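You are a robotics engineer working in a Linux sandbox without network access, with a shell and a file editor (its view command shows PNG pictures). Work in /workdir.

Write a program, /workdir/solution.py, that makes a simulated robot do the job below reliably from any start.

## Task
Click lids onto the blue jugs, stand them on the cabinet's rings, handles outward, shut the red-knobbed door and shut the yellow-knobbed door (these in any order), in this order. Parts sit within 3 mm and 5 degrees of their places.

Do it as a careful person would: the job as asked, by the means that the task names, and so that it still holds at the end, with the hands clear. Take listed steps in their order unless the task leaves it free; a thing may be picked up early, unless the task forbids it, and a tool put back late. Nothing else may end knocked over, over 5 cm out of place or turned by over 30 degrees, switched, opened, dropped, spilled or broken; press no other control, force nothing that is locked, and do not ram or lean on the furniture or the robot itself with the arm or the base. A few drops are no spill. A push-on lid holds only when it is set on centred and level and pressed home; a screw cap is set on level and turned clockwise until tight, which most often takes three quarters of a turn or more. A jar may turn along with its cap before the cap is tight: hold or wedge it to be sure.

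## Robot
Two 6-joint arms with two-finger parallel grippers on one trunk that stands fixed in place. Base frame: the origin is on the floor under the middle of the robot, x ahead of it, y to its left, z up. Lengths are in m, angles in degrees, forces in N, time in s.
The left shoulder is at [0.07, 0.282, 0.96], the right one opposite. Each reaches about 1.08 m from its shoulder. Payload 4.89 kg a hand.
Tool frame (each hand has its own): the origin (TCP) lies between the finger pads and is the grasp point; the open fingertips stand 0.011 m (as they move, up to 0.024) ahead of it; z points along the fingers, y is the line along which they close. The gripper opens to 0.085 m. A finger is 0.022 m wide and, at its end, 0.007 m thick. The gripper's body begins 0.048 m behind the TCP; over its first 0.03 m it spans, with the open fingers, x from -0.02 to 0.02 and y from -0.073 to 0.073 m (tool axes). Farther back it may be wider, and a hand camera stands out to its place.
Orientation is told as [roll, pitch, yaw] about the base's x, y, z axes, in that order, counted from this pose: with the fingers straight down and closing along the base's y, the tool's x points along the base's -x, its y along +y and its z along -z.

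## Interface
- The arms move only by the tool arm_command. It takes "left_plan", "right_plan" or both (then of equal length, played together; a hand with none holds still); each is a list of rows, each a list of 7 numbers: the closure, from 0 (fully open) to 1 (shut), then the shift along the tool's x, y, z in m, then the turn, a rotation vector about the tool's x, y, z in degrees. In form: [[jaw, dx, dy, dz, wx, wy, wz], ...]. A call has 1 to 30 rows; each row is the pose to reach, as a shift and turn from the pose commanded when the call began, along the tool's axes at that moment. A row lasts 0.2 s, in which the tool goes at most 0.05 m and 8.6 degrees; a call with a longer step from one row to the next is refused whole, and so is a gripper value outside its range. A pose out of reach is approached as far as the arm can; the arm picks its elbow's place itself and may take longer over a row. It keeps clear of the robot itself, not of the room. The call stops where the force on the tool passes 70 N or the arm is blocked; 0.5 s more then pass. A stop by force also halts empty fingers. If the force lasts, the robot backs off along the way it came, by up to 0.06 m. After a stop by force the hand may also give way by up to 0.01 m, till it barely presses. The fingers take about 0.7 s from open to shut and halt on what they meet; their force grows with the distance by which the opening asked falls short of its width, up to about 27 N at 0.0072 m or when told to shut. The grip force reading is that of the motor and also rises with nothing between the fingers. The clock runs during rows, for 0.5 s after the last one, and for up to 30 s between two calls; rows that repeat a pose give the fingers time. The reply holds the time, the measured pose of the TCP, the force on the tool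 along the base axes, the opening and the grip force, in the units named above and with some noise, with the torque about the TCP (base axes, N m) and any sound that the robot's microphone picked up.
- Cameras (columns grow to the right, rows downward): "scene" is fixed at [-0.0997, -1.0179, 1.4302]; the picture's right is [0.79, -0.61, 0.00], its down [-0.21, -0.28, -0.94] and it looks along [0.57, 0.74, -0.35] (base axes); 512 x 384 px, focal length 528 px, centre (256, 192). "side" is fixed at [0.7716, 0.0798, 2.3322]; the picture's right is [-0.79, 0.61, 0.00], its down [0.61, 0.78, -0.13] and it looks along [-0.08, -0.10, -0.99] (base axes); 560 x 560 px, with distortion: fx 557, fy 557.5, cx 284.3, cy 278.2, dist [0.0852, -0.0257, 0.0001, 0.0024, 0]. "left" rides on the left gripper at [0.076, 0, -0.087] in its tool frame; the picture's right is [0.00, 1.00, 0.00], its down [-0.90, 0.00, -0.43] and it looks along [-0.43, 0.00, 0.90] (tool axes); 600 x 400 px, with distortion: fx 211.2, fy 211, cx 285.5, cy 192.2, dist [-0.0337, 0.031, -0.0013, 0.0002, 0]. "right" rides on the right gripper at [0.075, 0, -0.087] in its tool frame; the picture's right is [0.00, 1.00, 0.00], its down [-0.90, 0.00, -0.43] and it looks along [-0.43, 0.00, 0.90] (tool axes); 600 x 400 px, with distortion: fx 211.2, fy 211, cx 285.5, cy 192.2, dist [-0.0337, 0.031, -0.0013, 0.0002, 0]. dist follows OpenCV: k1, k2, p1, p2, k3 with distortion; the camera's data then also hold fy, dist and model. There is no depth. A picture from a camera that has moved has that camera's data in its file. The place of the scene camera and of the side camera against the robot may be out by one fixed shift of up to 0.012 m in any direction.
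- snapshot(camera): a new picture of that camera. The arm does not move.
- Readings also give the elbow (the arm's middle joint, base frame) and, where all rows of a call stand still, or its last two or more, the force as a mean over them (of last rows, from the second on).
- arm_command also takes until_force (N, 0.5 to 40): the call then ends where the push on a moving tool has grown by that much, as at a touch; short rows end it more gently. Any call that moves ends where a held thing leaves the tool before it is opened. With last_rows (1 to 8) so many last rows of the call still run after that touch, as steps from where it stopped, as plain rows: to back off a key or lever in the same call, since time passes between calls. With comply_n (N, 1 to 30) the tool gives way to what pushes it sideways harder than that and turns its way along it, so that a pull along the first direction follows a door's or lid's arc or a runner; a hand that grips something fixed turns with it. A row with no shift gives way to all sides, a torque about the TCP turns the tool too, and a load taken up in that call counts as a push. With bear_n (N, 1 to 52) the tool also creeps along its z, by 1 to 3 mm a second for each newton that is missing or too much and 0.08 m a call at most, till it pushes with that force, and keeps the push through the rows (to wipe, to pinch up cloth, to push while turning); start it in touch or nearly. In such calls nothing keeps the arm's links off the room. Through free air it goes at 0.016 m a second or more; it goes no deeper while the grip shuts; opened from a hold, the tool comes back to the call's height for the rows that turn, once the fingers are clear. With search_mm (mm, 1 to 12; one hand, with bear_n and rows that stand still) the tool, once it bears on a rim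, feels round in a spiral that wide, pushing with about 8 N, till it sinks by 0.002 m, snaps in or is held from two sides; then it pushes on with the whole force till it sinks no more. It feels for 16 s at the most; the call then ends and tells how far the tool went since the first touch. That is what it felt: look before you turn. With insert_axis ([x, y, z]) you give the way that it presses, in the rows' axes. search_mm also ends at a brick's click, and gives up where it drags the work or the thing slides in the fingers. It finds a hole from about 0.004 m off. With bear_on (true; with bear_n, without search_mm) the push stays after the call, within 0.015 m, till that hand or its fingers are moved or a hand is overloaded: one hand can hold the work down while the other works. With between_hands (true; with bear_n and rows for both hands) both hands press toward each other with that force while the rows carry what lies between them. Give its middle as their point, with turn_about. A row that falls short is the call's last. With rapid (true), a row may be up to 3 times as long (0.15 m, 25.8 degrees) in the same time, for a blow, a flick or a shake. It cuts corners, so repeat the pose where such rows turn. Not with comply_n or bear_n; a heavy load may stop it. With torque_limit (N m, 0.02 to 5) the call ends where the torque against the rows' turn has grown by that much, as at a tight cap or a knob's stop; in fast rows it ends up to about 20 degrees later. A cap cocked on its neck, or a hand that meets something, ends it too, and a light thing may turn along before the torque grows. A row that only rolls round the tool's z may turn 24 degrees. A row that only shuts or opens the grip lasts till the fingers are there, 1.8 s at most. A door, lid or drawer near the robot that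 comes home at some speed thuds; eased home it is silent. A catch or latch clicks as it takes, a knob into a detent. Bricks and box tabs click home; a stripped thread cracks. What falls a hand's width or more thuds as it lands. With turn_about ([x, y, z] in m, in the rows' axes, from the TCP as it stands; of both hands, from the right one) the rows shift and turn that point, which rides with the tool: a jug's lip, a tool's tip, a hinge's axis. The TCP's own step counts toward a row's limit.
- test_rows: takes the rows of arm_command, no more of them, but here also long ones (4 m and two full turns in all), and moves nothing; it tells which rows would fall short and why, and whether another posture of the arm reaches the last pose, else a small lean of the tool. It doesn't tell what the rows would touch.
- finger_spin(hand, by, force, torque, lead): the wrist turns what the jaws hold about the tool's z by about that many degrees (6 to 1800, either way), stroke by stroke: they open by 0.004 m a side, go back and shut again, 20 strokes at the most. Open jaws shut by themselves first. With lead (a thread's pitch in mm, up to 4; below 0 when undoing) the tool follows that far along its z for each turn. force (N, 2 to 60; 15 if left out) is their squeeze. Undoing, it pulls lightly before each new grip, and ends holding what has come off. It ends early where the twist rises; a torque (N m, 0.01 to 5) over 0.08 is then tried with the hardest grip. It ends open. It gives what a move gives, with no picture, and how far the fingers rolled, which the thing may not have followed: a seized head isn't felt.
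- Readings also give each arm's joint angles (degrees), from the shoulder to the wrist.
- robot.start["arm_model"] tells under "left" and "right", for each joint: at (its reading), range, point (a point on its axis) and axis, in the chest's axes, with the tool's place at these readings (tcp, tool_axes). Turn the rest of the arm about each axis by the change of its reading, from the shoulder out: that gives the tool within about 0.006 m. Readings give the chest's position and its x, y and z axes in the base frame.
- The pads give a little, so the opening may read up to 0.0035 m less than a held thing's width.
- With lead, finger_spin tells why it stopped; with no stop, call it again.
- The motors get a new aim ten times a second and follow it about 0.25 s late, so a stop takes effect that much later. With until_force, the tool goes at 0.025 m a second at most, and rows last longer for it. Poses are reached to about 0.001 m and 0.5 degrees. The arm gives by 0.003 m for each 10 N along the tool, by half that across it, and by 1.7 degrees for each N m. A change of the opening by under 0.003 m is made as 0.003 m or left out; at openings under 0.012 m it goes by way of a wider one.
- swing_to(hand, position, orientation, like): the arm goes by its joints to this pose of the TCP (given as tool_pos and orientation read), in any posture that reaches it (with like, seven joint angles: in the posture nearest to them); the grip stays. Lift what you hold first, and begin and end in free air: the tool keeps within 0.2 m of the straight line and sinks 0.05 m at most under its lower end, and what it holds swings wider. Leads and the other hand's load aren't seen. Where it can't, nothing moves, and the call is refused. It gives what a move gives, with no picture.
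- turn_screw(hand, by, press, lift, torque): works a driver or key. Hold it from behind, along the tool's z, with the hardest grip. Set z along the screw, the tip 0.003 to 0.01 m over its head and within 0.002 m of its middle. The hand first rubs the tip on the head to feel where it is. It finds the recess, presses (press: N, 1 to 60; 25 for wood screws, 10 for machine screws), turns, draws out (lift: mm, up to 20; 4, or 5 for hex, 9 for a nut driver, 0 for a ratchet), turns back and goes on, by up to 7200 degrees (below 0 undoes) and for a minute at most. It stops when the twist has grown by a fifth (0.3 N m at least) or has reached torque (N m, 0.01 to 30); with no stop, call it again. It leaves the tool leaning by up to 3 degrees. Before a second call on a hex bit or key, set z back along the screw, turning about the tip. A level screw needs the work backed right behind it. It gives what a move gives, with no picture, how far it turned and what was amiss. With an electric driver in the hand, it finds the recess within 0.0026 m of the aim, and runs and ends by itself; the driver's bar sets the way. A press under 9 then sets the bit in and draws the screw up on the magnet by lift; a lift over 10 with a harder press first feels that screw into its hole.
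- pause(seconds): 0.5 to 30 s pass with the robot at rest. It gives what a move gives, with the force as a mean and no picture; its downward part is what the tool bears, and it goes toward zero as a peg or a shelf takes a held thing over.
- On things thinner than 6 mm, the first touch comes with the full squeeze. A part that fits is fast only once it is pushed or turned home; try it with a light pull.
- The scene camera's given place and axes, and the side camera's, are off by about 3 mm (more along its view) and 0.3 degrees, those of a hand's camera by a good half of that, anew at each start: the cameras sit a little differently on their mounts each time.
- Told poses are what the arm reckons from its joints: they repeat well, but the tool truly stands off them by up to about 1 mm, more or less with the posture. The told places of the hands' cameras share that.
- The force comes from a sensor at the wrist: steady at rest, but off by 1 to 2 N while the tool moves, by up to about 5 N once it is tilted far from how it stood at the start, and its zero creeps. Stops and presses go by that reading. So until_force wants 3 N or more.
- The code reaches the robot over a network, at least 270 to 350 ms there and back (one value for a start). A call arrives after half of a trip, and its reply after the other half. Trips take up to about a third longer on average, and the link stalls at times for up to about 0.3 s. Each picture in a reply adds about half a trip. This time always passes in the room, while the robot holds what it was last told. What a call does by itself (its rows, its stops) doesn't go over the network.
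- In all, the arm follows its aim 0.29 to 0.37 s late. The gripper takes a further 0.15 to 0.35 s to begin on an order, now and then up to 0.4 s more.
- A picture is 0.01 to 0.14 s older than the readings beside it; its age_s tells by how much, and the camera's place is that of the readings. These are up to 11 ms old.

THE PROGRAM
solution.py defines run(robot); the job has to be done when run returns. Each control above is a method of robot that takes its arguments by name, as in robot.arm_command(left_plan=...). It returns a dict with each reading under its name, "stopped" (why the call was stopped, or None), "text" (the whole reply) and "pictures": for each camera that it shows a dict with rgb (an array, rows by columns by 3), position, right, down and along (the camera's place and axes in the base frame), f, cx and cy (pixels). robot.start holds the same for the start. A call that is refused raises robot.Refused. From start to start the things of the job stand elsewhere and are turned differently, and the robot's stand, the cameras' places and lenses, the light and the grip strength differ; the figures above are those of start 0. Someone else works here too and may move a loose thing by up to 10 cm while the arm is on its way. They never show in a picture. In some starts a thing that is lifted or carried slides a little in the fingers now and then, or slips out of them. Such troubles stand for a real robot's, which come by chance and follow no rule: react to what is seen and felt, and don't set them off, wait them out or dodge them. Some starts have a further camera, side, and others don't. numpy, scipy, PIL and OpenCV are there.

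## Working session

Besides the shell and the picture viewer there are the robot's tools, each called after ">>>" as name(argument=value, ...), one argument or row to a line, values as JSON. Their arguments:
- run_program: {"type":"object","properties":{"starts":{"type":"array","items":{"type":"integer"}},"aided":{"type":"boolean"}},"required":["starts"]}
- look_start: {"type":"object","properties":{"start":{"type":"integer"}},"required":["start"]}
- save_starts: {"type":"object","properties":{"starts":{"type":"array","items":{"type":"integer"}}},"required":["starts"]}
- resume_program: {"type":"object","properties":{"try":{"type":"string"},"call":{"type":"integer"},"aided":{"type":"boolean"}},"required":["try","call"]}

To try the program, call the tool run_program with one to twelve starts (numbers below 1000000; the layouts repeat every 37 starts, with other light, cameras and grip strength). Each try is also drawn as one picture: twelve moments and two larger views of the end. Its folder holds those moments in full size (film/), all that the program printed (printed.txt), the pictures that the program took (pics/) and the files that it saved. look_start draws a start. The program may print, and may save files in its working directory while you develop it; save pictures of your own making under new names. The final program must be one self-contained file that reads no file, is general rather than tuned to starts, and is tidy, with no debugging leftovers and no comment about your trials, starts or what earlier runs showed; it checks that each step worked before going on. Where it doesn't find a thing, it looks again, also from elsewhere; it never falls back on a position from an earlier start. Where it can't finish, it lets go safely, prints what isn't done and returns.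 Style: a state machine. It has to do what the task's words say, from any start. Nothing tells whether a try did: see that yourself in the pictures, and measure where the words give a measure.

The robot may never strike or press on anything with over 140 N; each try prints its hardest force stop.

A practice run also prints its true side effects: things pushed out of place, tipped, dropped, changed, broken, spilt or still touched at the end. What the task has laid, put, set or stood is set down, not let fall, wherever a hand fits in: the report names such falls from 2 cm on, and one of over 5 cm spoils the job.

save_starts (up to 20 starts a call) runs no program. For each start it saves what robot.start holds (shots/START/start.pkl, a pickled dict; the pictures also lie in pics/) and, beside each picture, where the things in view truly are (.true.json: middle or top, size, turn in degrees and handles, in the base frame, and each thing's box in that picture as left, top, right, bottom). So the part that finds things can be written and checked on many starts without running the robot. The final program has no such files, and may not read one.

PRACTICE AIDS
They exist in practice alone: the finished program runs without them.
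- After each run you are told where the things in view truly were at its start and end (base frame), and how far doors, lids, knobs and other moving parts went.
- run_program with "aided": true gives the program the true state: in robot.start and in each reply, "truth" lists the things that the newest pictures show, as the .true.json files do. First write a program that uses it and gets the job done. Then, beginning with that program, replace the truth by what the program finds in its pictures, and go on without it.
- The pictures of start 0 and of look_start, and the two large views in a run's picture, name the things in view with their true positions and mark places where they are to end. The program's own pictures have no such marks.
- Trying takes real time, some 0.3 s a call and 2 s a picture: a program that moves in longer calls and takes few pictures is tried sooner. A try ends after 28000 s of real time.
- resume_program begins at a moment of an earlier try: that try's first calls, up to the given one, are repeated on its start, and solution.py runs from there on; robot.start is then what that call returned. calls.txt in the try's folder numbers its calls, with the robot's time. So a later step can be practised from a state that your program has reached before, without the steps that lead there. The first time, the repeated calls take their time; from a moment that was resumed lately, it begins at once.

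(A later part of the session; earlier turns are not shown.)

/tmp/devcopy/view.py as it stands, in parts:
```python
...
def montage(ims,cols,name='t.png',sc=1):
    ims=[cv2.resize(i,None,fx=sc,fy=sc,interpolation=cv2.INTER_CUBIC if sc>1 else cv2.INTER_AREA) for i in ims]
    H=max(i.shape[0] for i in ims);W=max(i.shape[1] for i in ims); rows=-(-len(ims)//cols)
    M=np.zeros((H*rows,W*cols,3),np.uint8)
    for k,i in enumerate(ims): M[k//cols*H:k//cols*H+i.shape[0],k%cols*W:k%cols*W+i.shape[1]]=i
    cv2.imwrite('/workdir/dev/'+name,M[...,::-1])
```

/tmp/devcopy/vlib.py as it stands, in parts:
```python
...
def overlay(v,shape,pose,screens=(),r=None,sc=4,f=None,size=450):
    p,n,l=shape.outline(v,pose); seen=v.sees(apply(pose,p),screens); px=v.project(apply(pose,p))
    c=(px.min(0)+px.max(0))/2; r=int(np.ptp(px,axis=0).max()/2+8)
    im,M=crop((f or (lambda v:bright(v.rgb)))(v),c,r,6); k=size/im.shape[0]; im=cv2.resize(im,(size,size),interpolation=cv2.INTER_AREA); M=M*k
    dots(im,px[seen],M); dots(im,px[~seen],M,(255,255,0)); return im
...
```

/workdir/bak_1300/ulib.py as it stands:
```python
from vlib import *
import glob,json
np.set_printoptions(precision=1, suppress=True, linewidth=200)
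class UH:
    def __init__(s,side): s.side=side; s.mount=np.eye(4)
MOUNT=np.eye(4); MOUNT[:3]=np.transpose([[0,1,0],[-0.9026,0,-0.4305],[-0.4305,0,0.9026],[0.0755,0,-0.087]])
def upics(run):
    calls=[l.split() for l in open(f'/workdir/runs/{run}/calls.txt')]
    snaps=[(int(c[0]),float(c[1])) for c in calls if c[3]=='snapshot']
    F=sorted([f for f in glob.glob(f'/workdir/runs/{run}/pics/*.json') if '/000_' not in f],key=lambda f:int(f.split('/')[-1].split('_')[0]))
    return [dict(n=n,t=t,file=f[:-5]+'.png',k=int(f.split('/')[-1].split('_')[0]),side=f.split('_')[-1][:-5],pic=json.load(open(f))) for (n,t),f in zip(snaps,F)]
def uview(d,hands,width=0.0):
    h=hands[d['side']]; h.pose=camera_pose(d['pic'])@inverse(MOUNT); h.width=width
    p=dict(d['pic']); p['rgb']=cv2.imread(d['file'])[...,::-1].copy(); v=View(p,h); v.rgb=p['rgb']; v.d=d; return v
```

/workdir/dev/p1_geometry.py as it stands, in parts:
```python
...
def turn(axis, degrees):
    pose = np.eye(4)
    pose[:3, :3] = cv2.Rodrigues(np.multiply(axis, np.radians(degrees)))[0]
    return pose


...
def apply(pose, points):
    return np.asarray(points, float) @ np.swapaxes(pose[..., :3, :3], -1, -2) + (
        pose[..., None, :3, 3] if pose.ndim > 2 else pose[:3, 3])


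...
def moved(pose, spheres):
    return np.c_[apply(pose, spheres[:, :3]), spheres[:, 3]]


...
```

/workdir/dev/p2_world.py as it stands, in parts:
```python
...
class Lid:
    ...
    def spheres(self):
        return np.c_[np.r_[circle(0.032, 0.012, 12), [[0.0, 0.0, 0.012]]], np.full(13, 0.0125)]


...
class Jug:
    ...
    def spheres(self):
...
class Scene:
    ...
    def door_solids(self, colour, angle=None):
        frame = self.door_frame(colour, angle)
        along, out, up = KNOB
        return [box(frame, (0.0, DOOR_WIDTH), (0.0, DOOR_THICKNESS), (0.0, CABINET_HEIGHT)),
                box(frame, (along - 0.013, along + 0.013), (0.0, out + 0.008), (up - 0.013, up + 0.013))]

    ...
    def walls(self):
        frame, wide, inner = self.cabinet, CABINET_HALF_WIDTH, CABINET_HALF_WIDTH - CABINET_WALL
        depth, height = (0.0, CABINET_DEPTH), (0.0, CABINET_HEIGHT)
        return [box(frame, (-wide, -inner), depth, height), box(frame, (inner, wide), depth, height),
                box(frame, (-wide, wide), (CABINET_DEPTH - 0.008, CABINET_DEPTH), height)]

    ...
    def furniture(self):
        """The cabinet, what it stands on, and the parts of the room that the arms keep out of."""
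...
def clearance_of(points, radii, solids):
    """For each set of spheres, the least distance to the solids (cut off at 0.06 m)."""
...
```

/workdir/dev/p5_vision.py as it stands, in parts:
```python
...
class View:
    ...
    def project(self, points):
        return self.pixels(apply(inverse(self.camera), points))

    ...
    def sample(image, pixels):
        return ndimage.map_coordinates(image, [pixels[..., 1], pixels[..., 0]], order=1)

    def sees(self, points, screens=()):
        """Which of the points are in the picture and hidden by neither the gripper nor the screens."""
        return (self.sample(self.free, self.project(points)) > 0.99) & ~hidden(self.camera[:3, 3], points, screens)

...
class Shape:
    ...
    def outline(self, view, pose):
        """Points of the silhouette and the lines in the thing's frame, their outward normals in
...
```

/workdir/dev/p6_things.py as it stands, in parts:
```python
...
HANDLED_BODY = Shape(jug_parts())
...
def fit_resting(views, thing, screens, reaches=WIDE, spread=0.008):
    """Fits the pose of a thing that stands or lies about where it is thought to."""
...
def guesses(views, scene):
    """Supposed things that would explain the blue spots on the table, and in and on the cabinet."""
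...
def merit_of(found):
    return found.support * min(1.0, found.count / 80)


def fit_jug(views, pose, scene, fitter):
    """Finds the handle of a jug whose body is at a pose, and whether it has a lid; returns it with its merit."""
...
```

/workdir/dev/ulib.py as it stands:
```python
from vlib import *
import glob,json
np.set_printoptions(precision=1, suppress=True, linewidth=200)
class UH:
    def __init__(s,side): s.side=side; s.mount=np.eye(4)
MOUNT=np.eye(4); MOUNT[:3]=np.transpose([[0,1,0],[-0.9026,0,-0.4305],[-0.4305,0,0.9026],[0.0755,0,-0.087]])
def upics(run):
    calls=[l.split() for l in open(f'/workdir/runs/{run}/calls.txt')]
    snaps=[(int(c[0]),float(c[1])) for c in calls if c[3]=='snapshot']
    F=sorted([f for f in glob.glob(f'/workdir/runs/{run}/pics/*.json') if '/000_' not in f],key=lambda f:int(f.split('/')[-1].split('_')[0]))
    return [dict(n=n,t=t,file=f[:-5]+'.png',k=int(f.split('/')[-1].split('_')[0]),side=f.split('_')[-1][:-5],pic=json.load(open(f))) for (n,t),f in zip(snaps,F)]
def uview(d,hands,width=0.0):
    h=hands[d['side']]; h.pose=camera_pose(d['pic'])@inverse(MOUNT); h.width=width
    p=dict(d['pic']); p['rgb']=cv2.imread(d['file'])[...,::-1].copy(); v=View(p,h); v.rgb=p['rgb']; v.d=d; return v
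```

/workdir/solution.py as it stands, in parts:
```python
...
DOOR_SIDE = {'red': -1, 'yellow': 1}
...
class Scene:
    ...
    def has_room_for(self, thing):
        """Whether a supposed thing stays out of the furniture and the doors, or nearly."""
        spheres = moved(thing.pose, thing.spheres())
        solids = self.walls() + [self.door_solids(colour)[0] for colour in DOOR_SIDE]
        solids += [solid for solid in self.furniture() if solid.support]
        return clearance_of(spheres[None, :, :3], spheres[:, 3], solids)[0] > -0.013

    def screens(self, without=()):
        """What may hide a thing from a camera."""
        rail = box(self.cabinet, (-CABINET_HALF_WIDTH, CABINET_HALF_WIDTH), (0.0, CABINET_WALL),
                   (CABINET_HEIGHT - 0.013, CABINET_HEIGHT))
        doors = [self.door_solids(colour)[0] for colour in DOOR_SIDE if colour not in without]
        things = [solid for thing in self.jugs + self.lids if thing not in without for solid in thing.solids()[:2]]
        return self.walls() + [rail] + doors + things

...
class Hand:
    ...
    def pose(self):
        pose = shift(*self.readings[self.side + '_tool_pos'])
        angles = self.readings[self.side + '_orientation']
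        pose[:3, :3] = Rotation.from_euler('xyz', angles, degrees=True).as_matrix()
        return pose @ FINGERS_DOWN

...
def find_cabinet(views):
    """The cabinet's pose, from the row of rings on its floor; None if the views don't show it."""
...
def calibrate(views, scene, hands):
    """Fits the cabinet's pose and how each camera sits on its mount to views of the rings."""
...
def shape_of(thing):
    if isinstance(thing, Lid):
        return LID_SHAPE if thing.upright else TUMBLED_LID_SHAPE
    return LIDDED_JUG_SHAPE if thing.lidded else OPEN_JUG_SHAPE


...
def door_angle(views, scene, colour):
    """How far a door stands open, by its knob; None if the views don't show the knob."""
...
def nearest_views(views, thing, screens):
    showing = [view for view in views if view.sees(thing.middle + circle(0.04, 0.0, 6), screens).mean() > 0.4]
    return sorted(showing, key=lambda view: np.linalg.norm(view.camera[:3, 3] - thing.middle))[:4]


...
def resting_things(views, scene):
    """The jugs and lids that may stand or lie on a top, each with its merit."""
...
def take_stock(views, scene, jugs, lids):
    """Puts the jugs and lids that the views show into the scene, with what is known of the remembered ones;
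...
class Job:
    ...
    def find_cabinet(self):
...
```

View /workdir/dev/t.png

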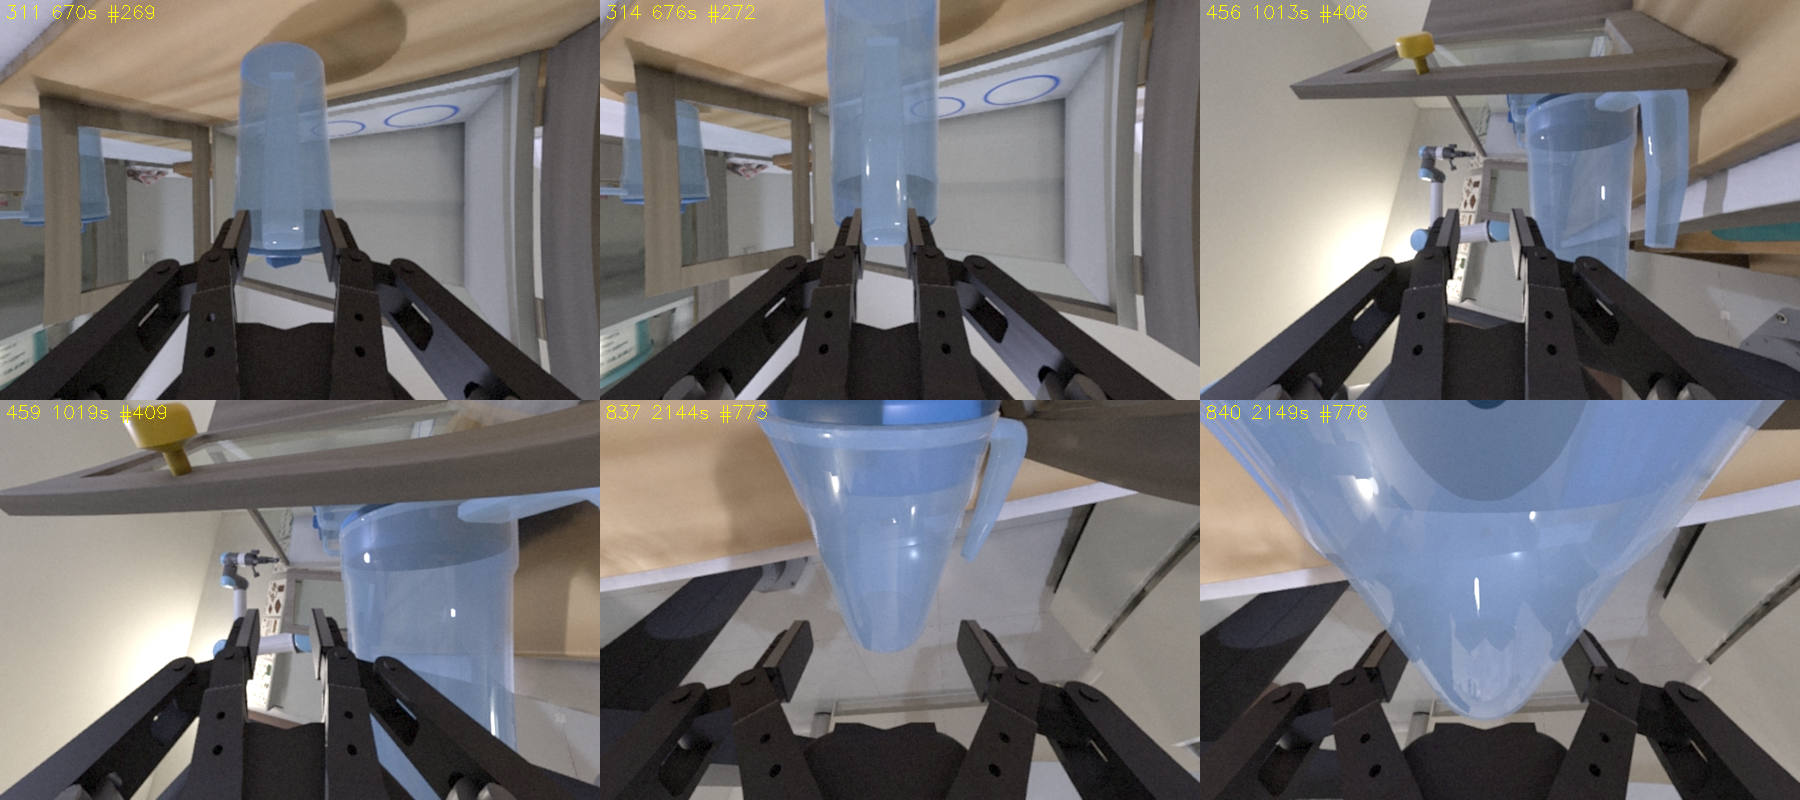

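```bash
cd /workdir; sed -n 1540,1557p solution.py; sed -n 1603,1850p solution.py
```

```text
LID_SHAPE = Shape([lathe((LID_PLUG_RADIUS, 0.0), (LID_PLUG_RADIUS, 0.0205)),
                   lathe((LID_RADIUS, 0.0205), (LID_RADIUS, LID_FLANGE), (0.02, 0.03))], layered=True)
TUMBLED_LID_SHAPE = Shape(LID_SHAPE.parts + [lathe((0.011, 0.03), (0.011, LID_HEIGHT))])
BODY = Shape(jug_parts()[:2], haze=0.5)
HANDLED_BODY = Shape(jug_parts())
OPEN_JUG_SHAPE = Shape(jug_parts(), [mouth(0.0444, JUG_HEIGHT - 0.0008)], haze=0.5)
LIDDED_JUG_SHAPE = Shape(jug_parts() + [LID_SHAPE.parts[1] + LID_SEAT * Z], haze=0.5)
DEEP_BLUE = 0.28  # a lid is bluer than this, a jug paler
SURE, LIKELY = 0.55, 0.4  # merits of a sighting


def shape_of(thing):
    if isinstance(thing, Lid):
        return LID_SHAPE if thing.upright else TUMBLED_LID_SHAPE
    return LIDDED_JUG_SHAPE if thing.lidded else OPEN_JUG_SHAPE




def handle_turn(views, jug, scene, screens):
    """By how much a supposed jug is to be turned about its axis for its handle to lie on blue."""
    turns, merits = np.arange(0.0, 360.0, 12.0), []
    for degrees in turns:
        turned = replace(jug, pose=jug.pose @ turn(Z, degrees))
        merit = 0.0 if scene.has_room_for(turned) else -np.inf
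        for view in views if merit == 0.0 else ():
            points, normals, _ = HANDLED_BODY.outline(view, turned.pose)
            seen = (points[:, 0] > 0.052) & view.sees(apply(turned.pose, points), screens)
            pixels, across = view.project(apply(turned.pose, points[seen])), normals[seen]
            falls = view.sample(view.blue, pixels - 1.5 * across) - view.sample(view.blue, pixels + 3.0 * across)
            merit += np.sum(np.clip(falls, -0.1, 0.1) - 0.01)
        merits.append(merit)
    return turns[np.argmax(merits)]


def blue_spots(views, scene, window, height, templates, count):
    """The places in a window of the cabinet's plan where, at a height over the board, the pairs of
    points of a template lie inside and outside something blue; each with its template's number."""
    step, margin = 0.005, 22
    (left, right), (front, back) = window
    plan = np.mgrid[left - margin * step:right + margin * step:step,
                    front - margin * step:back + margin * step:step, 0:1][..., 0]
    points = apply(scene.cabinet, np.moveaxis(plan, 0, -1)) + height * Z
    screens = scene.screens()
    maps = np.float32([np.where(view.sees(points, screens), view.sample(view.blue, view.project(points)), np.nan)
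                       for view in views])

    def offset(point):
        i, j = np.round(np.divide(point[:2], step)).astype(int) + margin
        return maps[:, i:maps.shape[1] - 2 * margin + i, j:maps.shape[2] - 2 * margin + j]

    votes = []
    for inner, outer in templates:
        total, seen = 0.0, len(inner) / 2
        for a, b in zip(inner, outer):
            fall = np.clip(offset(a) - offset(b), -0.1, 0.1)
            total, seen = total + np.nansum(fall, axis=0), seen + np.isfinite(fall).sum(axis=0)
        votes.append(total / seen)
    best = np.max(votes, axis=0)
    peaks = np.argwhere((best == ndimage.maximum_filter(best, 11)) & (best > 0.025))
    peaks = peaks[np.argsort(-best[tuple(peaks.T)])[:count]]
    return zip(points[tuple(peaks.T + margin)], np.argmax(votes, axis=0)[tuple(peaks.T)])


def guesses(views, scene):
    """Supposed things that would explain the blue spots on the table, and in and on the cabinet."""
    discs = [(circle(0.039, 0.0, 24), circle(0.055, 0.0, 24))]
    border = np.array([(x, y, 0.0) for x in (-1.0, -0.5, 0.0, 0.5, 1.0) for y in (-1.0, 0.0, 1.0)
                       if abs(x) == 1.0 or y])
    outer = border * [0.06, 0.06, 0.0] + 0.04 * X * border * (border[:, 1:2] == 0.0)
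    headings = np.arange(0, 180, 15)
    oblongs = [[apply(turn(Z, heading), points) for points in (border * [0.06, 0.028, 0.0], outer)]
               for heading in headings]
    table = (-0.85, 0.85), (TABLE_EDGE - 0.03, 0.3)
    cabinet = (-CABINET_HALF_WIDTH, CABINET_HALF_WIDTH), (0.0, CABINET_DEPTH)
    for window, level, count in ((table, -BOARD_THICKNESS / 3, 7), (cabinet, CABINET_FLOOR, 3),
                                 (cabinet, CABINET_HEIGHT, 1)):

        def places(height, templates):
            for (x, y, z), k in blue_spots(views, scene, window, level + height, templates, count):
                top = scene.top_under((x, y, z), 0.03) if window is table else z - height
                yield x, y, top, headings[k] + heading_of(scene.cabinet[:3, 0])

        yield from (Lid(standing(*place)) for place in places(LID_FLANGE, discs))
        yield from (Jug(standing(*place)) for place in places(JUG_HEIGHT + 0.003, discs))
        for way in ('left', 'on handle', 'propped'):
            for *point, heading in places(LYING_WAYS[way][0], oblongs):
                yield from (Jug(lying(*point, heading + back, way)) for back in (0, 180))


def shows_lid(views, pose, screens):
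    """Whether the views show the deep blue of a lid where one at that pose would be."""
    points = apply(pose, circle(0.025, LID_FLANGE, 12))
    blues = np.concatenate([np.zeros(2)] + [view.sample(view.blue, view.project(points[view.sees(points, screens)]))
                                            for view in views])
    return np.median(blues) > DEEP_BLUE


def find_tab(views, pose, screens):
    """By how much the tab of a lid is turned from the x axis of its pose, and the merit of it showing plainly."""
    turns = np.arange(-90.0, 90.0, 3.0)
    frames = np.array([pose @ turn(Z, degrees) for degrees in turns])
    edges = [((-0.013, -0.006, 0.0455), (0.013, -0.006, 0.0455), 8),
             ((-0.013, 0.006, 0.0455), (0.013, 0.006, 0.0455), 8),
             ((-0.015, 0.006, 0.029), (0.015, 0.006, 0.029), 9),
             ((0.016, -0.005, 0.029), (0.016, 0.005, 0.029), 3)]
    merits = np.zeros(len(turns))
    for view in (view for view in views if apply(inverse(pose), view.camera[:3, 3])[2] > LID_HEIGHT):
        eye = inverse(frames) @ view.camera[:, 3]
        for a, b, count in edges:
            facing = np.c_[np.sign(eye[:, :2]), np.ones(len(turns))][:, None]
            points = apply(frames, np.linspace(a, b, count) * facing)
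            pixels = view.project(points)
            across = 1.2 * unit(pixels[:, -1:] - pixels[:, :1])[..., ::-1] * [1.0, -1.0]
            steps = (view.sample(view.light, pixels + across) - view.sample(view.light, pixels - across))
            merits += count * np.sqrt(abs(np.mean(steps * view.sees(points, screens), axis=1)))
    merits = ndimage.gaussian_filter1d(merits, 1.0, mode='wrap') / max(28 * len(views), 1)
    return turns[merits.argmax()], 2.0 * max(merits.max() - np.median(merits) - 0.07, 0.0)


def door_angle(views, scene, colour):
    """How far a door stands open, by its knob; None if the views don't show the knob."""
    angles = np.arange(-3.0, DOOR_STOP + 3.0, 0.5)
    knobs = np.array([apply(scene.door_frame(colour, angle), KNOB) for angle in angles])
    merits = np.zeros(len(angles))
    for view in views:
        tint = view.colours[colour]
        size = view.focal[0] * KNOB_RADIUS / np.linalg.norm(knobs - view.camera[:3, 3], axis=1)
        inner, outer = (view.sample(tint, view.project(knobs)[:, None]
                                    + size[:, None, None] * circle(radius, 0.0, 12)[:, :2]) for radius in (0.45, 1.9))
        merits += np.maximum(inner.mean(axis=1) - np.percentile(outer, 75, axis=1) - 0.02, 0.0) * view.sees(knobs)
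    best = merits.argmax()
    near = (abs(angles - angles[best]) < 6.0) * np.maximum(merits - merits[best] / 2, 0.0)
    return float(np.clip(near @ angles / near.sum(), 0.0, DOOR_STOP)) if merits[best] > 0.08 else None


def nearest_views(views, thing, screens):
    showing = [view for view in views if view.sees(thing.middle + circle(0.04, 0.0, 6), screens).mean() > 0.4]
    return sorted(showing, key=lambda view: np.linalg.norm(view.camera[:3, 3] - thing.middle))[:4]


def merit_of(found):
    return found.support * min(1.0, found.count / 80)


def fit_jug(views, pose, scene, fitter):
    """Finds the handle of a jug whose body is at a pose, and whether it has a lid; returns it with its merit."""
    screens = scene.screens()
    pose = pose @ turn(Z, handle_turn(views, Jug(pose), scene, screens))
    jug = max((Jug(fitter(views, Jug(pose, tab), screens).pose, tab) for tab in (None, 0.0)),
              key=lambda jug: merit_of(fit_resting(views, jug, screens, NARROW)))
    found = fit_again(views, jug, screens)
    jug.pose, seat = found.pose, found.pose @ jug.seat()
    if merit_of(found) > LIKELY and shows_lid(views, seat, screens):
        jug.turn_tab(find_tab(views, seat, screens)[0])
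    return jug, merit_of(found)


def lid_of(found, views, screens, upright):
    """The lid that a fit stands for, with its tab as seen, and its merit."""
    degrees, merit = find_tab(views, found.pose, screens)
    return Lid(found.pose @ turn(Z, degrees), upright), merit_of(found) + merit


def resting_things(views, scene):
    """The jugs and lids that may stand or lie on a top, each with its merit."""
    screens = scene.screens()
    for thing in guesses(views, scene):
        near = nearest_views(views, thing, screens)
        found = fit_resting(near, thing, screens)
        if isinstance(thing, Jug) and merit_of(found) > 0.2:
            yield fit_jug(near, found.pose, scene, fit_resting)
        elif merit_of(found) > LIKELY and shows_lid(near, found.pose, screens):
            yield lid_of(found, near, screens, True)


def out_of_true(thing, scene):
    return tilt_of(thing.pose) > 6.0 or not scene.rests(thing)


def tumbled_jugs(views, scene):
    """Further jugs that may lean on something, each with its merit."""
    screens = scene.screens()
    for thing in guesses(views, scene):
        if isinstance(thing, Jug) and scene.off_things(thing.middle) > 0.0:
            near = nearest_views(views, thing, screens)
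            found = fit_tumbled(near, thing, screens, LOOSE, BODY)
            if merit_of(found) > 0.25:
                jug, merit = fit_jug(near, found.pose, scene, fit_tumbled)
                if out_of_true(jug, scene):
                    yield jug, merit - 0.05


def deep_blue_spots(views, scene):
    """The places, away from the known things, that nearly all views show in the deep blue of a lid."""
    grid = np.mgrid[-0.8:0.8:0.015, TABLE_EDGE:0.27:0.015, 0.01:CABINET_HEIGHT + 0.06:0.015]
    points, screens = apply(scene.cabinet, np.moveaxis(grid, 0, -1)), scene.screens()
    seen = np.array([view.sees(points, screens) for view in views])
    blue = seen & [view.sample(view.blue, view.project(points)) > DEEP_BLUE for view in views]
    apart = scene.off_things(points)
    borne = (grid[2] < 0.1) | (apart < 0.07) | (abs(grid[0]) < CABINET_HALF_WIDTH + 0.06)
    share = blue.sum(axis=0) / (seen.sum(axis=0) + 0.5) * (borne & (apart > 0.008))
    mass = ndimage.gaussian_filter(share ** 4, (1.0, 1.0, 1.5), mode='constant')
    peaks = np.argwhere((mass == ndimage.maximum_filter(mass, 7)) & (mass > 0.1))
    return points[tuple(peaks[np.argsort(-mass[tuple(peaks.T)])[:5]].T)]


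def tumbled_lids(views, scene):
    """Further lids that may lie any way, or on something, each with its merit."""
    screens = scene.screens()
    ways = [shift(z=height) for height in (-0.018, 0.0, 0.018)] + [
        turn(Z, heading) @ turn(Y, tilt) @ shift(z=-0.018)
        for tilt, step in ((40, 90), (80, 45), (120, 60), (155, 90), (180, 360)) for heading in range(0, 360, step)]
    for point in deep_blue_spots(views, scene):
        near, fits = nearest_views(views, Lid(shift(*point - LID_FLANGE * Z)), screens), []
        for least in (0.25, np.inf):
            tries = [fit_tumbled(near, Lid(shift(*point) @ way, False), screens, LOOSE) for way in ways]
            fits += [fit_tumbled(near, Lid(found.pose, False), screens) for found in sorted(tries, key=merit_of)[-4:]]
            point = apply(max(fits, key=merit_of).pose, 0.018 * Z)
            if max(map(merit_of, fits)) < least:
                break
        lid, merit = max((lid_of(found, near, screens, False) for found in fits), key=lambda pair: pair[1])
        if out_of_true(lid, scene):
            yield lid, merit - 0.05


def unmoved_things(views, scene, remembered):
    """The remembered things that are still about where they were, or hidden on their rings; each with its merit."""
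    for thing in (thing for thing in remembered if not thing.missed):
        screens = Scene(scene.cabinet, scene.doors, [other for other in remembered if other is not thing]).screens()
        near = nearest_views(views, thing, screens)
        found = fit_again(near, thing, screens)
        if merit_of(found) > 0.45:
            thing.pose = found.pose
            yield thing, lid_of(found, near, screens, True)[1] if isinstance(thing, Lid) else merit_of(found) + 0.1
        elif isinstance(thing, Jug) and thing.placed and min(scene.doors.values()) < 45.0:
            yield thing, 1.0


def likeliest(merits, kind, least, scene):
    """The supposed things of a kind, up to their number, that have the most merit and room beside each other."""
    chosen, beside = [], Scene(jugs=scene.jugs if kind is Lid else [])
    for thing in sorted(merits, key=merits.get, reverse=True):
        if (isinstance(thing, kind) and merits[thing] > least and scene.has_room_for(thing)
                and beside.off_things(thing.middle) > 0.002 and not any(collide(thing, other) for other in chosen)):
            chosen.append(thing)
    return chosen[:JUG_COUNT]


def inherit(things, remembered):
    """Takes each new one of the things for the likest remembered one that is missing; returns the others of these."""
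    def unlikeness(old):
        return np.linalg.norm(old.middle - thing.middle) + (isinstance(old, Jug) and old.lidded != thing.lidded)

    missing = [old for old in remembered if old not in things]
    for thing in things:
        if thing not in remembered and missing:
            old = missing.pop(np.argmin([unlikeness(old) for old in missing]))
            thing.failures = old.failures
            if isinstance(old, Jug) and old.clicked:
                thing.clicked, thing.tab = True, thing.tab if thing.lidded and thing.upright else old.tab
    return missing


def take_stock(views, scene, jugs, lids):
```

```bash
cd /workdir; grep -n "    def free_hands" -B48 -A22 solution.py; sed -n 262,285p solution.py; awk '$1>=269 && $1<=304' runs/039_start345/calls.txt | cut -c1-150
```

```text
2315-        self.tries['open'] += 1
2316-        for colour in self.doors_in_the_way():
2317-            self.leave_door_at(colour, self.scene.free_swing(colour))
2318-        return self.choose
2319-
2320-    def shut_door(self):
2321-        """Eases the next door shut with the fingertips, until they feel it home."""
2322-        scene = self.scene
2323-        colour = next((colour for colour in DOOR_SIDE if colour not in self.shut), None)
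2324-        if colour is None:
2325-            return self.finish
2326-        hand, touched = self.swing_door(colour, 0.0)
2327-        outward = scene.door_frame(colour, 0.0)[:3, 1]
2328-        if not touched:
2329-            hand.feel(shift(*-0.014 * outward) @ hand.aim, 5.0, 0.0015)
2330-        fingers = finger_spheres(0.0)
2331-        ajar = clearance_of(apply(hand.pose[None], fingers[:, :3]), fingers[:, 3], scene.door_solids(colour, 0.0))[0]
2332-        hand.go(shift(*0.02 * outward) @ hand.aim, 0.06)
2333-        hand.go(shift(z=Planner.WAY_IN) @ hand.aim, 0.1)
2334-        if ajar > 0.004:
2335-            raise Trouble(f'the {colour}-knobbed door did not go home')
2336-        scene.doors[colour] = 0.0
2337-        self.shut.add(colour)
2338-        self.check_door(hand, colour)
2339-        if colour not in self.shut:
2340-            raise Trouble(f'the {colour}-knobbed door has come open again')
2341-        return self.shut_door
2342-
2343-    def put_away(self):
2344-        """Sets the load down at the nearest free place, or straight below where there is no way to one."""
2345-        hand = self.move.hand
2346-        self.back_off(hand)
2347-        refuges = self.planner.refuges(hand, self.true_grasp())
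2348-        refuge = next(itertools.islice(refuges, self.tries['refuge'], None), None)
2349-        self.tries['refuge'] += 1
2350-        if refuge is None:
2351-            if hand.feel(shift(z=-0.45) @ hand.aim, 4.0) < 0.005:
2352-                raise Trouble('there is nothing to set the load on')
2353-        else:
2354-            *inner, outer = self.planner.way_out(refuge)
2355-            self.travel(hand, hand.holding(outer))
2356-            for pose in inner:
2357-                hand.feel(hand.holding(pose), 6.0)
2358-            self.lower(refuge)
2359-            hand.load.pose = refuge
2360-        hand.load.missed = refuge is None
2361-        self.let_go()
2362-
2363:    def free_hands(self):
2364-        """Sets down what a hand still holds and takes both hands out of the work."""
2365-        if self.move is not None:
2366-            hand = self.move.hand
2367-            if hand.load is not None and hand.width > self.move.grasp.width - 0.006:
2368-                self.put_away()
2369-            elif hand.load is not None:
2370-                hand.load.missed, hand.load = True, None
2371-            hand.grip(self.move.grasp.opening)
2372-        self.tries['refuge'] = 0
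2373-        for hand in self.hands:
2374-            if not hand.parked:
2375-                self.back_off(hand)
2376-        self.travel(self.hands[0], self.hands[0].park)
2377-
2378-    def back_off(self, hand):
2379-        for _ in range(4):
2380-            pose = self.planner.way_back(hand)
2381-            if pose is None:
2382-                break
2383-            hand.feel(pose, 10.0)
2384-
2385-    def recover(self):
    def seat(self):
        """The pose of its lid in its own frame."""
        return standing(0.0, 0.0, LID_SEAT, self.tab or 0.0)

    def solids(self):
        half = HANDLE_WIDTH / 2
        parts = [drum(self.pose, jug_radius(0.07), 0.0, 0.07),
                 drum(self.pose, JUG_RIM_RADIUS + 0.001, 0.07, JUG_HEIGHT),
                 box(self.pose, (0.04, 0.084), (-half, half), (0.13, 0.145)),
                 box(self.pose, (0.072, 0.087), (-half, half), (0.045, 0.13))]
        return parts + (Lid(self.pose @ self.seat()).solids() if self.lidded else [])

    def spheres(self):
        parts = [[[0.0, 0.0, h, jug_radius(h)] for h in (0.037, 0.06, 0.083, 0.104)],
                 np.c_[circle(0.024, 0.012, 8), np.full(8, 0.012)],
                 np.c_[circle(0.032, 0.136, 10), np.full(10, 0.015)],
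                 [[r, 0.0, h, 0.011] for r, h in HANDLE[1:, :2]]]
        if self.lidded:
            parts.append([[0.0, 0.0, LID_SEAT + 0.03, 0.02]])
        return np.concatenate(parts)


def collide(one, other):
    """Whether two supposed things of a kind can't both be there."""
269 670.5 s snapshot
270 673.3 s arm_command
271 675.4 s arm_command
272 675.8 s snapshot
273 679.4 s arm_command
274 682.5 s arm_command
275 684.1 s arm_command
276 685.7 s arm_command
277 687.4 s arm_command
278 690.9 s arm_command
279 692.7 s arm_command
280 695.0 s arm_command
281 700.0 s arm_command
282 701.7 s arm_command
283 703.5 s arm_command
284 709.7 s arm_command
285 711.3 s arm_command
286 711.7 s snapshot
287 715.2 s arm_command
288 715.6 s snapshot
289 718.6 s arm_command
290 718.9 s snapshot
291 721.2 s arm_command
292 721.6 s snapshot
293 723.7 s arm_command
294 726.5 s arm_command
295 730.0 s arm_command
296 731.6 s arm_command
297 735.7 s arm_command
298 736.0 s snapshot
299 739.5 s arm_command
300 739.9 s snapshot
301 742.8 s arm_command
302 743.2 s snapshot
303 746.1 s arm_command
304 746.5 s snapshot
```

```bash
cd /workdir/dev; cat > r345.py <<'E'
from ulib import *
P=upics('039_start345'); H={k:UH(k) for k in ('left','right')}
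D={d['k']:d for d in P}
first=[uview(d,H) for d in P if d['t']<100]
S=Scene(); S.cabinet=find_cabinet(first[:2])
for c in DOOR_SIDE: S.doors[c]=112.0
calibrate(first,S,list(H.values()))
def desc(j): return '%s %s axis %s handle %s tab %s'%(type(j).__name__,np.round(j.middle*1000),np.round(j.pose[:3,2]*100),np.round(j.pose[:3,0]*100),getattr(j,'tab',''))
if __name__=='__main__':
    print([ (d['k'],round(d['t'])) for d in P if 700<d['t']<810 or 1020<d['t']<1140])
    sv=[uview(d,H) for d in P if 705<d['t']<790]
    for c in DOOR_SIDE: S.doors[c]=door_angle(sv,S,c)
    print(S.doors)
    for t,m in sorted(resting_things(sv,S),key=lambda p:-p[1]): print('%.2f'%m,desc(t),S.has_room_for(t))
    M=take_stock(sv,S,[],[]); print()
    for t,m in M.items(): print('%.2f'%m,desc(t))
    jug=[j for j in S.jugs if not j.upright][0]; sc=S.screens(); near=nearest_views(sv,jug,sc)
    montage([overlay(v,shape_of(jug),jug.pose,sc) for v in near],4)
E
python3 r345.py; grep -n "def has_room_for" -A14 /workdir/solution.py; grep -n "def rests" -A10 /workdir/solution.py; grep -n "^LYING_WAYS" -B3 -A22 /workdir/solution.py
```

```text
[(329, 712), (331, 716), (333, 719), (335, 722), (342, 736), (344, 740), (346, 743), (348, 746), (351, 768), (354, 774), (358, 800), (361, 807), (470, 1050), (472, 1054), (474, 1057), (478, 1061), (483, 1074), (485, 1078), (487, 1081), (489, 1084), (492, 1105), (494, 1111), (498, 1137)]
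{'red': 110.39496410454854, 'yellow': 117.69128363690102}
0.88 Jug [483. 285. 796.] axis [  0.   0. 100.] handle [-48.  88.   0.] tab -15.0 True
0.79 Jug [ 886. -362.  796.] axis [  0.   0. 100.] handle [-78. -63.   0.] tab 63.0 True
0.73 Jug [ 702. -278.  763.] axis [82. 56.  9.] handle [  9. -28.  95.] tab 0.0 True
0.48 Jug [ 703. -277.  771.] axis [80. 57. 20.] handle [ -2.  36. -93.] tab 0.0 False
0.43 Jug [ 710. -273.  764.] axis [-89. -45.  -8.] handle [ 44. -81. -39.] tab 0.0 True
0.35 Jug [430. 704. 754.] axis [ 38. -92.  10.] handle [ 92.  36. -14.] tab 0.0 True
0.33 Jug [692.  17. 810.] axis [-69.  71.  16.] handle [-17.   5. -98.] tab 0.0 True
0.33 Jug [488. 288. 801.] axis [89. 43. 14.] handle [-43.  90.  -4.] tab 0.0 True
0.33 Jug [492. 289. 793.] axis [64. 26. 72.] handle [-46. -62.  63.] tab 0.0 True
0.33 Jug [693.  16. 808.] axis [ 70. -69.  17.] handle [  6. -18. -98.] tab 0.0 False
0.33 Jug [517. 300. 764.] axis [93. 37.  6.] handle [  0. -17.  98.] tab 0.0 True
0.32 Jug [658. 314. 765.] axis [ 71. -70.   4.] handle [-68. -67.  29.] tab 0.0 True
0.32 Jug [498. 549. 748.] axis [ 38. -92.   7.] handle [ 87.  34. -36.] tab 0.0 True
0.31 Jug [760. -51. 812.] axis [-70.  69.  18.] handle [-19.   7. -98.] tab 0.0 True
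0.30 Jug [728. 277. 791.] axis [89. 41. 18.] handle [ -9.  55. -83.] tab 0.0 True
0.30 Jug [686.  39. 775.] axis [ 73. -68.   8.] handle [-24. -14.  96.] tab 0.0 True
0.29 Jug [ 698. -278.  799.] axis [56. 45. 69.] handle [ 79.  -4. -61.] tab 0.0 True
0.28 Jug [726. -15. 806.] axis [-61.  37.  70.] handle [  4. -87.  49.] tab 0.0 True
0.28 Jug [436. 695. 753.] axis [-21.  98.   4.] handle [ 87.  21. -45.] tab 0.0 True
0.27 Jug [749. -37. 802.] axis [-61.  36.  71.] handle [ 10. -85.  52.] tab 0.0 True
0.27 Jug [636.  70. 813.] axis [-70.  70.  17.] handle [-19.   5. -98.] tab 0.0 False
0.27 Jug [509. 300. 803.] axis [-83. -53.  16.] handle [-18.  -2. -98.] tab 0.0 True
0.26 Jug [714.  -3. 807.] axis [ 37. -63.  68.] handle [ 36. -58. -73.] tab 0.0 True
0.23 Jug [542. 340. 811.] axis [-63.  75.  18.] handle [-52. -24. -82.] tab None True

0.88 Jug [483. 285. 796.] axis [  0.   0. 100.] handle [-48.  88.   0.] tab None
0.79 Jug [ 886. -362.  796.] axis [  0.   0. 100.] handle [-78. -63.   0.] tab None
0.73 Jug [ 702. -278.  763.] axis [82. 56.  9.] handle [  9. -28.  95.] tab None
0.83 Lid [ 886. -362.  874.] axis [ -2.   1. 100.] handle [ 20. -98.   1.] tab 
374:    def has_room_for(self, thing):
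375-        """Whether a supposed thing stays out of the furniture and the doors, or nearly."""
376-        spheres = moved(thing.pose, thing.spheres())
377-        solids = self.walls() + [self.door_solids(colour)[0] for colour in DOOR_SIDE]
378-        solids += [solid for solid in self.furniture() if solid.support]
379-        return clearance_of(spheres[None, :, :3], spheres[:, 3], solids)[0] > -0.013
380-
381-    def screens(self, without=()):
382-        """What may hide a thing from a camera."""
383-        rail = box(self.cabinet, (-CABINET_HALF_WIDTH, CABINET_HALF_WIDTH), (0.0, CABINET_WALL),
384-                   (CABINET_HEIGHT - 0.013, CABINET_HEIGHT))
385-        doors = [self.door_solids(colour)[0] for colour in DOOR_SIDE if colour not in without]
386-        things = [solid for thing in self.jugs + self.lids if thing not in without for solid in thing.solids()[:2]]
387-        return self.walls() + [rail] + doors + things
388-
353:    def rests(self, thing):
354-        """Whether a thing's pose has it down on a top."""
355-        spheres = moved(thing.pose, thing.spheres())
356-        return (spheres[:, 2] - spheres[:, 3] - self.top_under(spheres[:, :3])).min() < 0.008
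357-
358-    def off_things(self, points):
359-        """How far each point is from the jugs and lids."""
360-        distances = [solid.distance(points) for thing in self.jugs + self.lids for solid in thing.solids()]
361-        return np.min([np.ones(np.shape(points)[:-1])] + distances, axis=0)
362-
363-    def steady(self, jug):
24-JUG_FOOT_RADIUS = 0.0355
25-JUG_RIM_RADIUS = 0.0454
26-# The ways it lies: its middle's height, its axis' rise and its handle's turn from straight down.
27:LYING_WAYS = {'left': (0.0405, 3.8, 66.0), 'right': (0.0405, 3.8, -66.0),
28-              'on handle': (0.083, 10.0, 0.0), 'propped': (0.077, 45.0, 0.0)}
29-HANDLE_WIDTH = 0.023
30-HANDLE_THICKNESS = 0.009
31-# Along the handle: the distance from the axis, the height, the thickness and the width.
32-HANDLE = np.array([[0.0460, 0.1386, 0.0092, 0.0239], [0.0720, 0.1353, 0.0100, 0.0226],
33-                   [0.0788, 0.1280, 0.0094, 0.0224], [0.0810, 0.1200, 0.0090, 0.0222],
34-                   [0.0815, 0.1000, 0.0086, 0.0205], [0.0813, 0.0818, 0.0082, 0.0189],
35-                   [0.0784, 0.0603, 0.0068, 0.0162], [0.0764, 0.0463, 0.0061, 0.0134]])
36-
37-# Lid frame: origin in the middle of the plug's end, z up, x along the tab.
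38-LID_RADIUS = 0.0446
39-LID_PLUG_RADIUS = 0.0425
40-LID_FLANGE = 0.025
41-LID_HEIGHT = 0.046
42-LID_SEAT = 0.128
43-TAB_LENGTH = 0.032
44-TAB_WIDTH = 0.012
45-
46-# Cabinet frame: origin on the board midway between the hinges, x to the right, y into the cabinet.
47-CABINET_HALF_WIDTH = 0.1835
48-CABINET_DEPTH = 0.157
49-CABINET_HEIGHT = 0.255
```

View /workdir/dev/t.png

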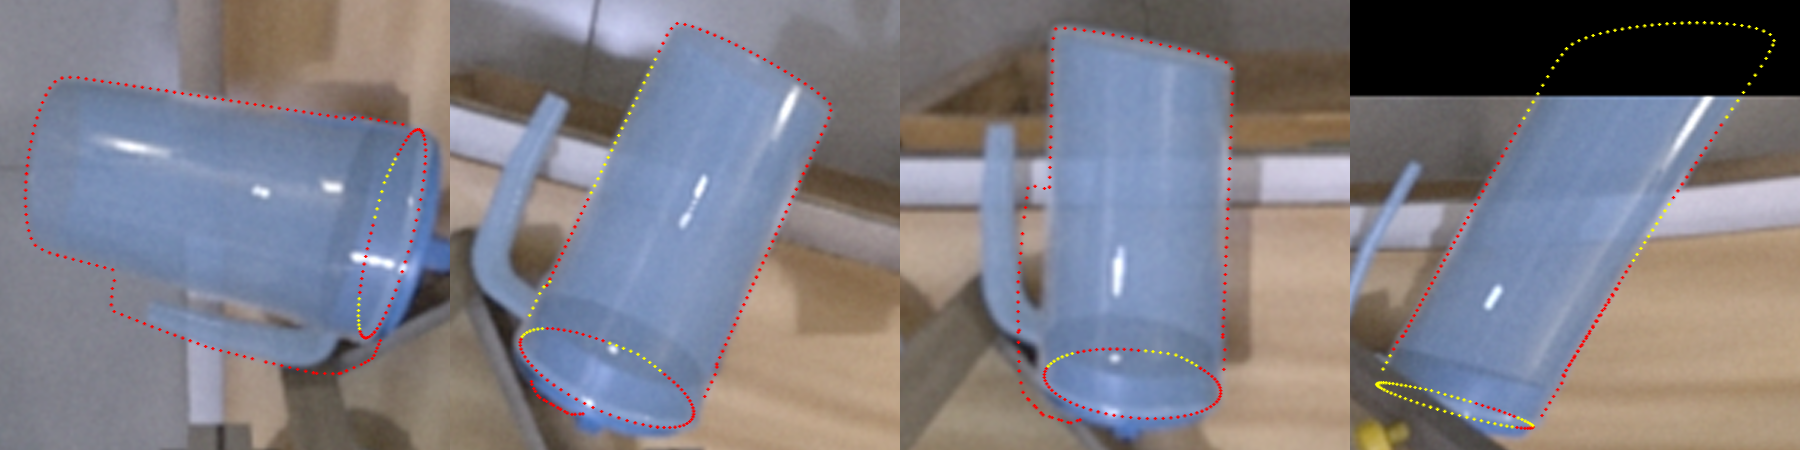

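```bash
cd /workdir/dev; cat > r345b.py <<'E'
from r345 import *
sv=[uview(d,H) for d in P if 705<d['t']<790]
for c in DOOR_SIDE: S.doors[c]=door_angle(sv,S,c)
sc=S.screens()
def table(views,jug):
    for degrees in np.arange(0,360,12.):
        t=replace(jug,pose=jug.pose@turn(Z,degrees)); ms=[]
        for view in views:
            points, normals, _ = HANDLED_BODY.outline(view, t.pose)
            seen = (points[:, 0] > 0.052) & view.sees(apply(t.pose, points), sc)
            pixels, across = view.project(apply(t.pose, points[seen])), normals[seen]
            falls = view.sample(view.blue, pixels - 1.5 * across) - view.sample(view.blue, pixels + 3.0 * across)
            ms.append(np.sum(np.clip(falls, -0.1, 0.1) - 0.01))
        sph=moved(t.pose,t.spheres())
        cl=[clearance_of(sph[None,:,:3],sph[:,3],s)[0]*1000 for s in (S.walls(),[S.door_solids('yellow')[0]],[x for x in S.furniture() if x.support])]
        print('%3d'%degrees,np.round(t.pose[:3,0]*100),S.has_room_for(t),np.round(cl),'%.2f'%sum(ms),ms and np.round(ms,1))
for views in (sv[:8],sv):
  for thing in guesses(views,S):
    if isinstance(thing,Jug) and np.linalg.norm(thing.middle-[.702,-.278,.763])<0.03 and not thing.upright:
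        near=nearest_views(views,thing,sc); f=fit_resting(near,thing,sc)
        if merit_of(f)>0.2:
            j,m=fit_jug(near,f.pose,S,fit_resting); print(len(views),'guess',desc(thing),'\n  fit %.2f'%merit_of(f),desc(Jug(f.pose)),'\n  -> %.2f'%m,desc(j))
            if m>0.65 and len(views)>8: table(near,Jug(f.pose))
E
python3 r345b.py
```

```text
8 guess Jug [ 723. -273.  763.] axis [86. 50.  7.] handle [-43.  80. -41.] tab None 
  fit 0.49 Jug [ 702. -279.  763.] axis [82. 56.  8.] handle [-47.  76. -46.] tab None 
  -> 0.87 Jug [ 702. -279.  764.] axis [83. 55.  9.] handle [ 54. -74. -39.] tab 0.0
8 guess Jug [ 723. -273.  763.] axis [-86. -50.   7.] handle [ 43. -80. -41.] tab None 
  fit 0.29 Jug [ 715. -271.  765.] axis [-82. -56.  11.] handle [ 48. -78. -40.] tab None 
  -> 0.38 Jug [ 712. -273.  765.] axis [-82. -56.  14.] handle [ 48. -79. -39.] tab 0.0
10 guess Jug [ 716. -266.  763.] axis [86. 50.  7.] handle [-43.  80. -41.] tab None 
  fit 0.39 Jug [ 715. -269.  764.] axis [82. 57.  8.] handle [-48.  75. -46.] tab None 
  -> 0.73 Jug [ 702. -278.  763.] axis [82. 56.  9.] handle [  9. -28.  95.] tab 0.0
  0 [-48.  75. -46.] True [60.  4. -7.] -1.10 [-0.9 -0.9 -0.5  1.2]
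 12 [-53.  80. -27.] True [60.  5.  0.] -2.85 [-1.4 -1.  -0.6  0.1]
 24 [-57.  82.  -6.] True [60.  4.  1.] -4.21 [-1.4 -0.9 -0.8 -1.2]
 36 [-58.  80.  15.] True [60.  4.  0.] -3.77 [-1.5 -0.7 -0.8 -0.8]
 48 [-56.  75.  35.] True [60.  5.  0.] -4.43 [-1.8 -0.7 -0.8 -1.2]
 60 [-52.  67.  54.] True [60.  4.  1.] -3.81 [-1.6 -0.6 -0.3 -1.3]
 72 [-46.  55.  70.] True [60.  4.  0.] -3.90 [-1.5 -0.8 -0.5 -1.1]
 84 [-37.  41.  83.] True [60.  5.  0.] -1.44 [-0.3 -0.4  0.6 -1.3]
 96 [-27.  26.  93.] True [60.  4.  1.] -1.66 [-0.3 -0.   0.1 -1.5]
108 [-16.   9.  98.] True [60.  4.  0.] -2.05 [ 0.7 -0.  -0.7 -2. ]
120 [ -4.  -8. 100.] True [60.  5.  0.] 1.48 [ 1.9 -0.2  0.5 -0.8]
132 [  8. -25.  96.] True [60.  4.  1.] 4.45 [ 2.1 -0.2 -0.2  2.7]
144 [ 19. -41.  89.] True [60.  4.  0.] 0.35 [-0.6  0.6  0.4  0. ]
156 [ 30. -55.  78.] True [60.  1.  0.] -5.52 [-2.7 -2.9  0.1  0. ]
168 [ 40. -66.  63.] True [60. -8.  1.] -1.64 [-0.6  1.5 -2.5  0. ]
180 [ 48. -75.  46.] False [ 60. -16.   0.] -3.77 [-0.4 -0.9 -2.4 -0.1]
192 [ 53. -80.  27.] False [ 60. -17.   0.] -7.62 [-0.4 -2.9 -2.2 -2.1]
204 [ 57. -82.   6.] False [ 60. -14.   1.] -9.00 [-1.6 -2.6 -2.5 -2.3]
216 [ 58. -80. -15.] False [ 60. -14.   0.] -2.67 [-2.1 -0.7 -1.7  1.8]
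228 [ 56. -75. -35.] False [ 60. -16.   0.] 12.13 [3.1 2.8 3.3 3. ]
240 [ 52. -67. -54.] False [ 60. -17. -12.] 1.32 [-0.4 -0.3 -0.9  2.9]
252 [ 46. -55. -70.] False [ 60.  -7. -25.] -0.21 [ 1.1 -1.5 -0.5  0.7]
264 [ 37. -41. -83.] False [ 60.   5. -35.] -2.03 [ 0.  -0.3  0.  -1.7]
276 [ 27. -26. -93.] False [ 60.   4. -43.] -1.01 [ 0.  0.  0. -1.]
288 [ 16.  -9. -98.] False [ 60.   4. -47.] -0.48 [ 0.   0.   0.  -0.5]
300 [   4.    8. -100.] False [ 60.   5. -48.] 1.48 [0.  0.  0.  1.5]
312 [ -8.  25. -96.] False [ 60.   4. -46.] 0.00 [0. 0. 0. 0.]
324 [-19.  41. -89.] False [ 60.   4. -41.] 0.37 [0.1 0.  0.3 0. ]
336 [-30.  55. -78.] False [ 60.   5. -32.] -1.24 [-2.   2.1 -1.3  0. ]
348 [-40.  66. -63.] False [ 60.   4. -20.] -1.37 [-0.8 -0.3 -0.3  0. ]
10 guess Jug [ 716. -266.  763.] axis [-86. -50.   7.] handle [ 43. -80. -41.] tab None 
  fit 0.31 Jug [ 712. -272.  763.] axis [-90. -44.   2.] handle [ 40. -83. -39.] tab None 
  -> 0.43 Jug [ 710. -273.  764.] axis [-89. -45.  -8.] handle [ 44. -81. -39.] tab 0.0
```

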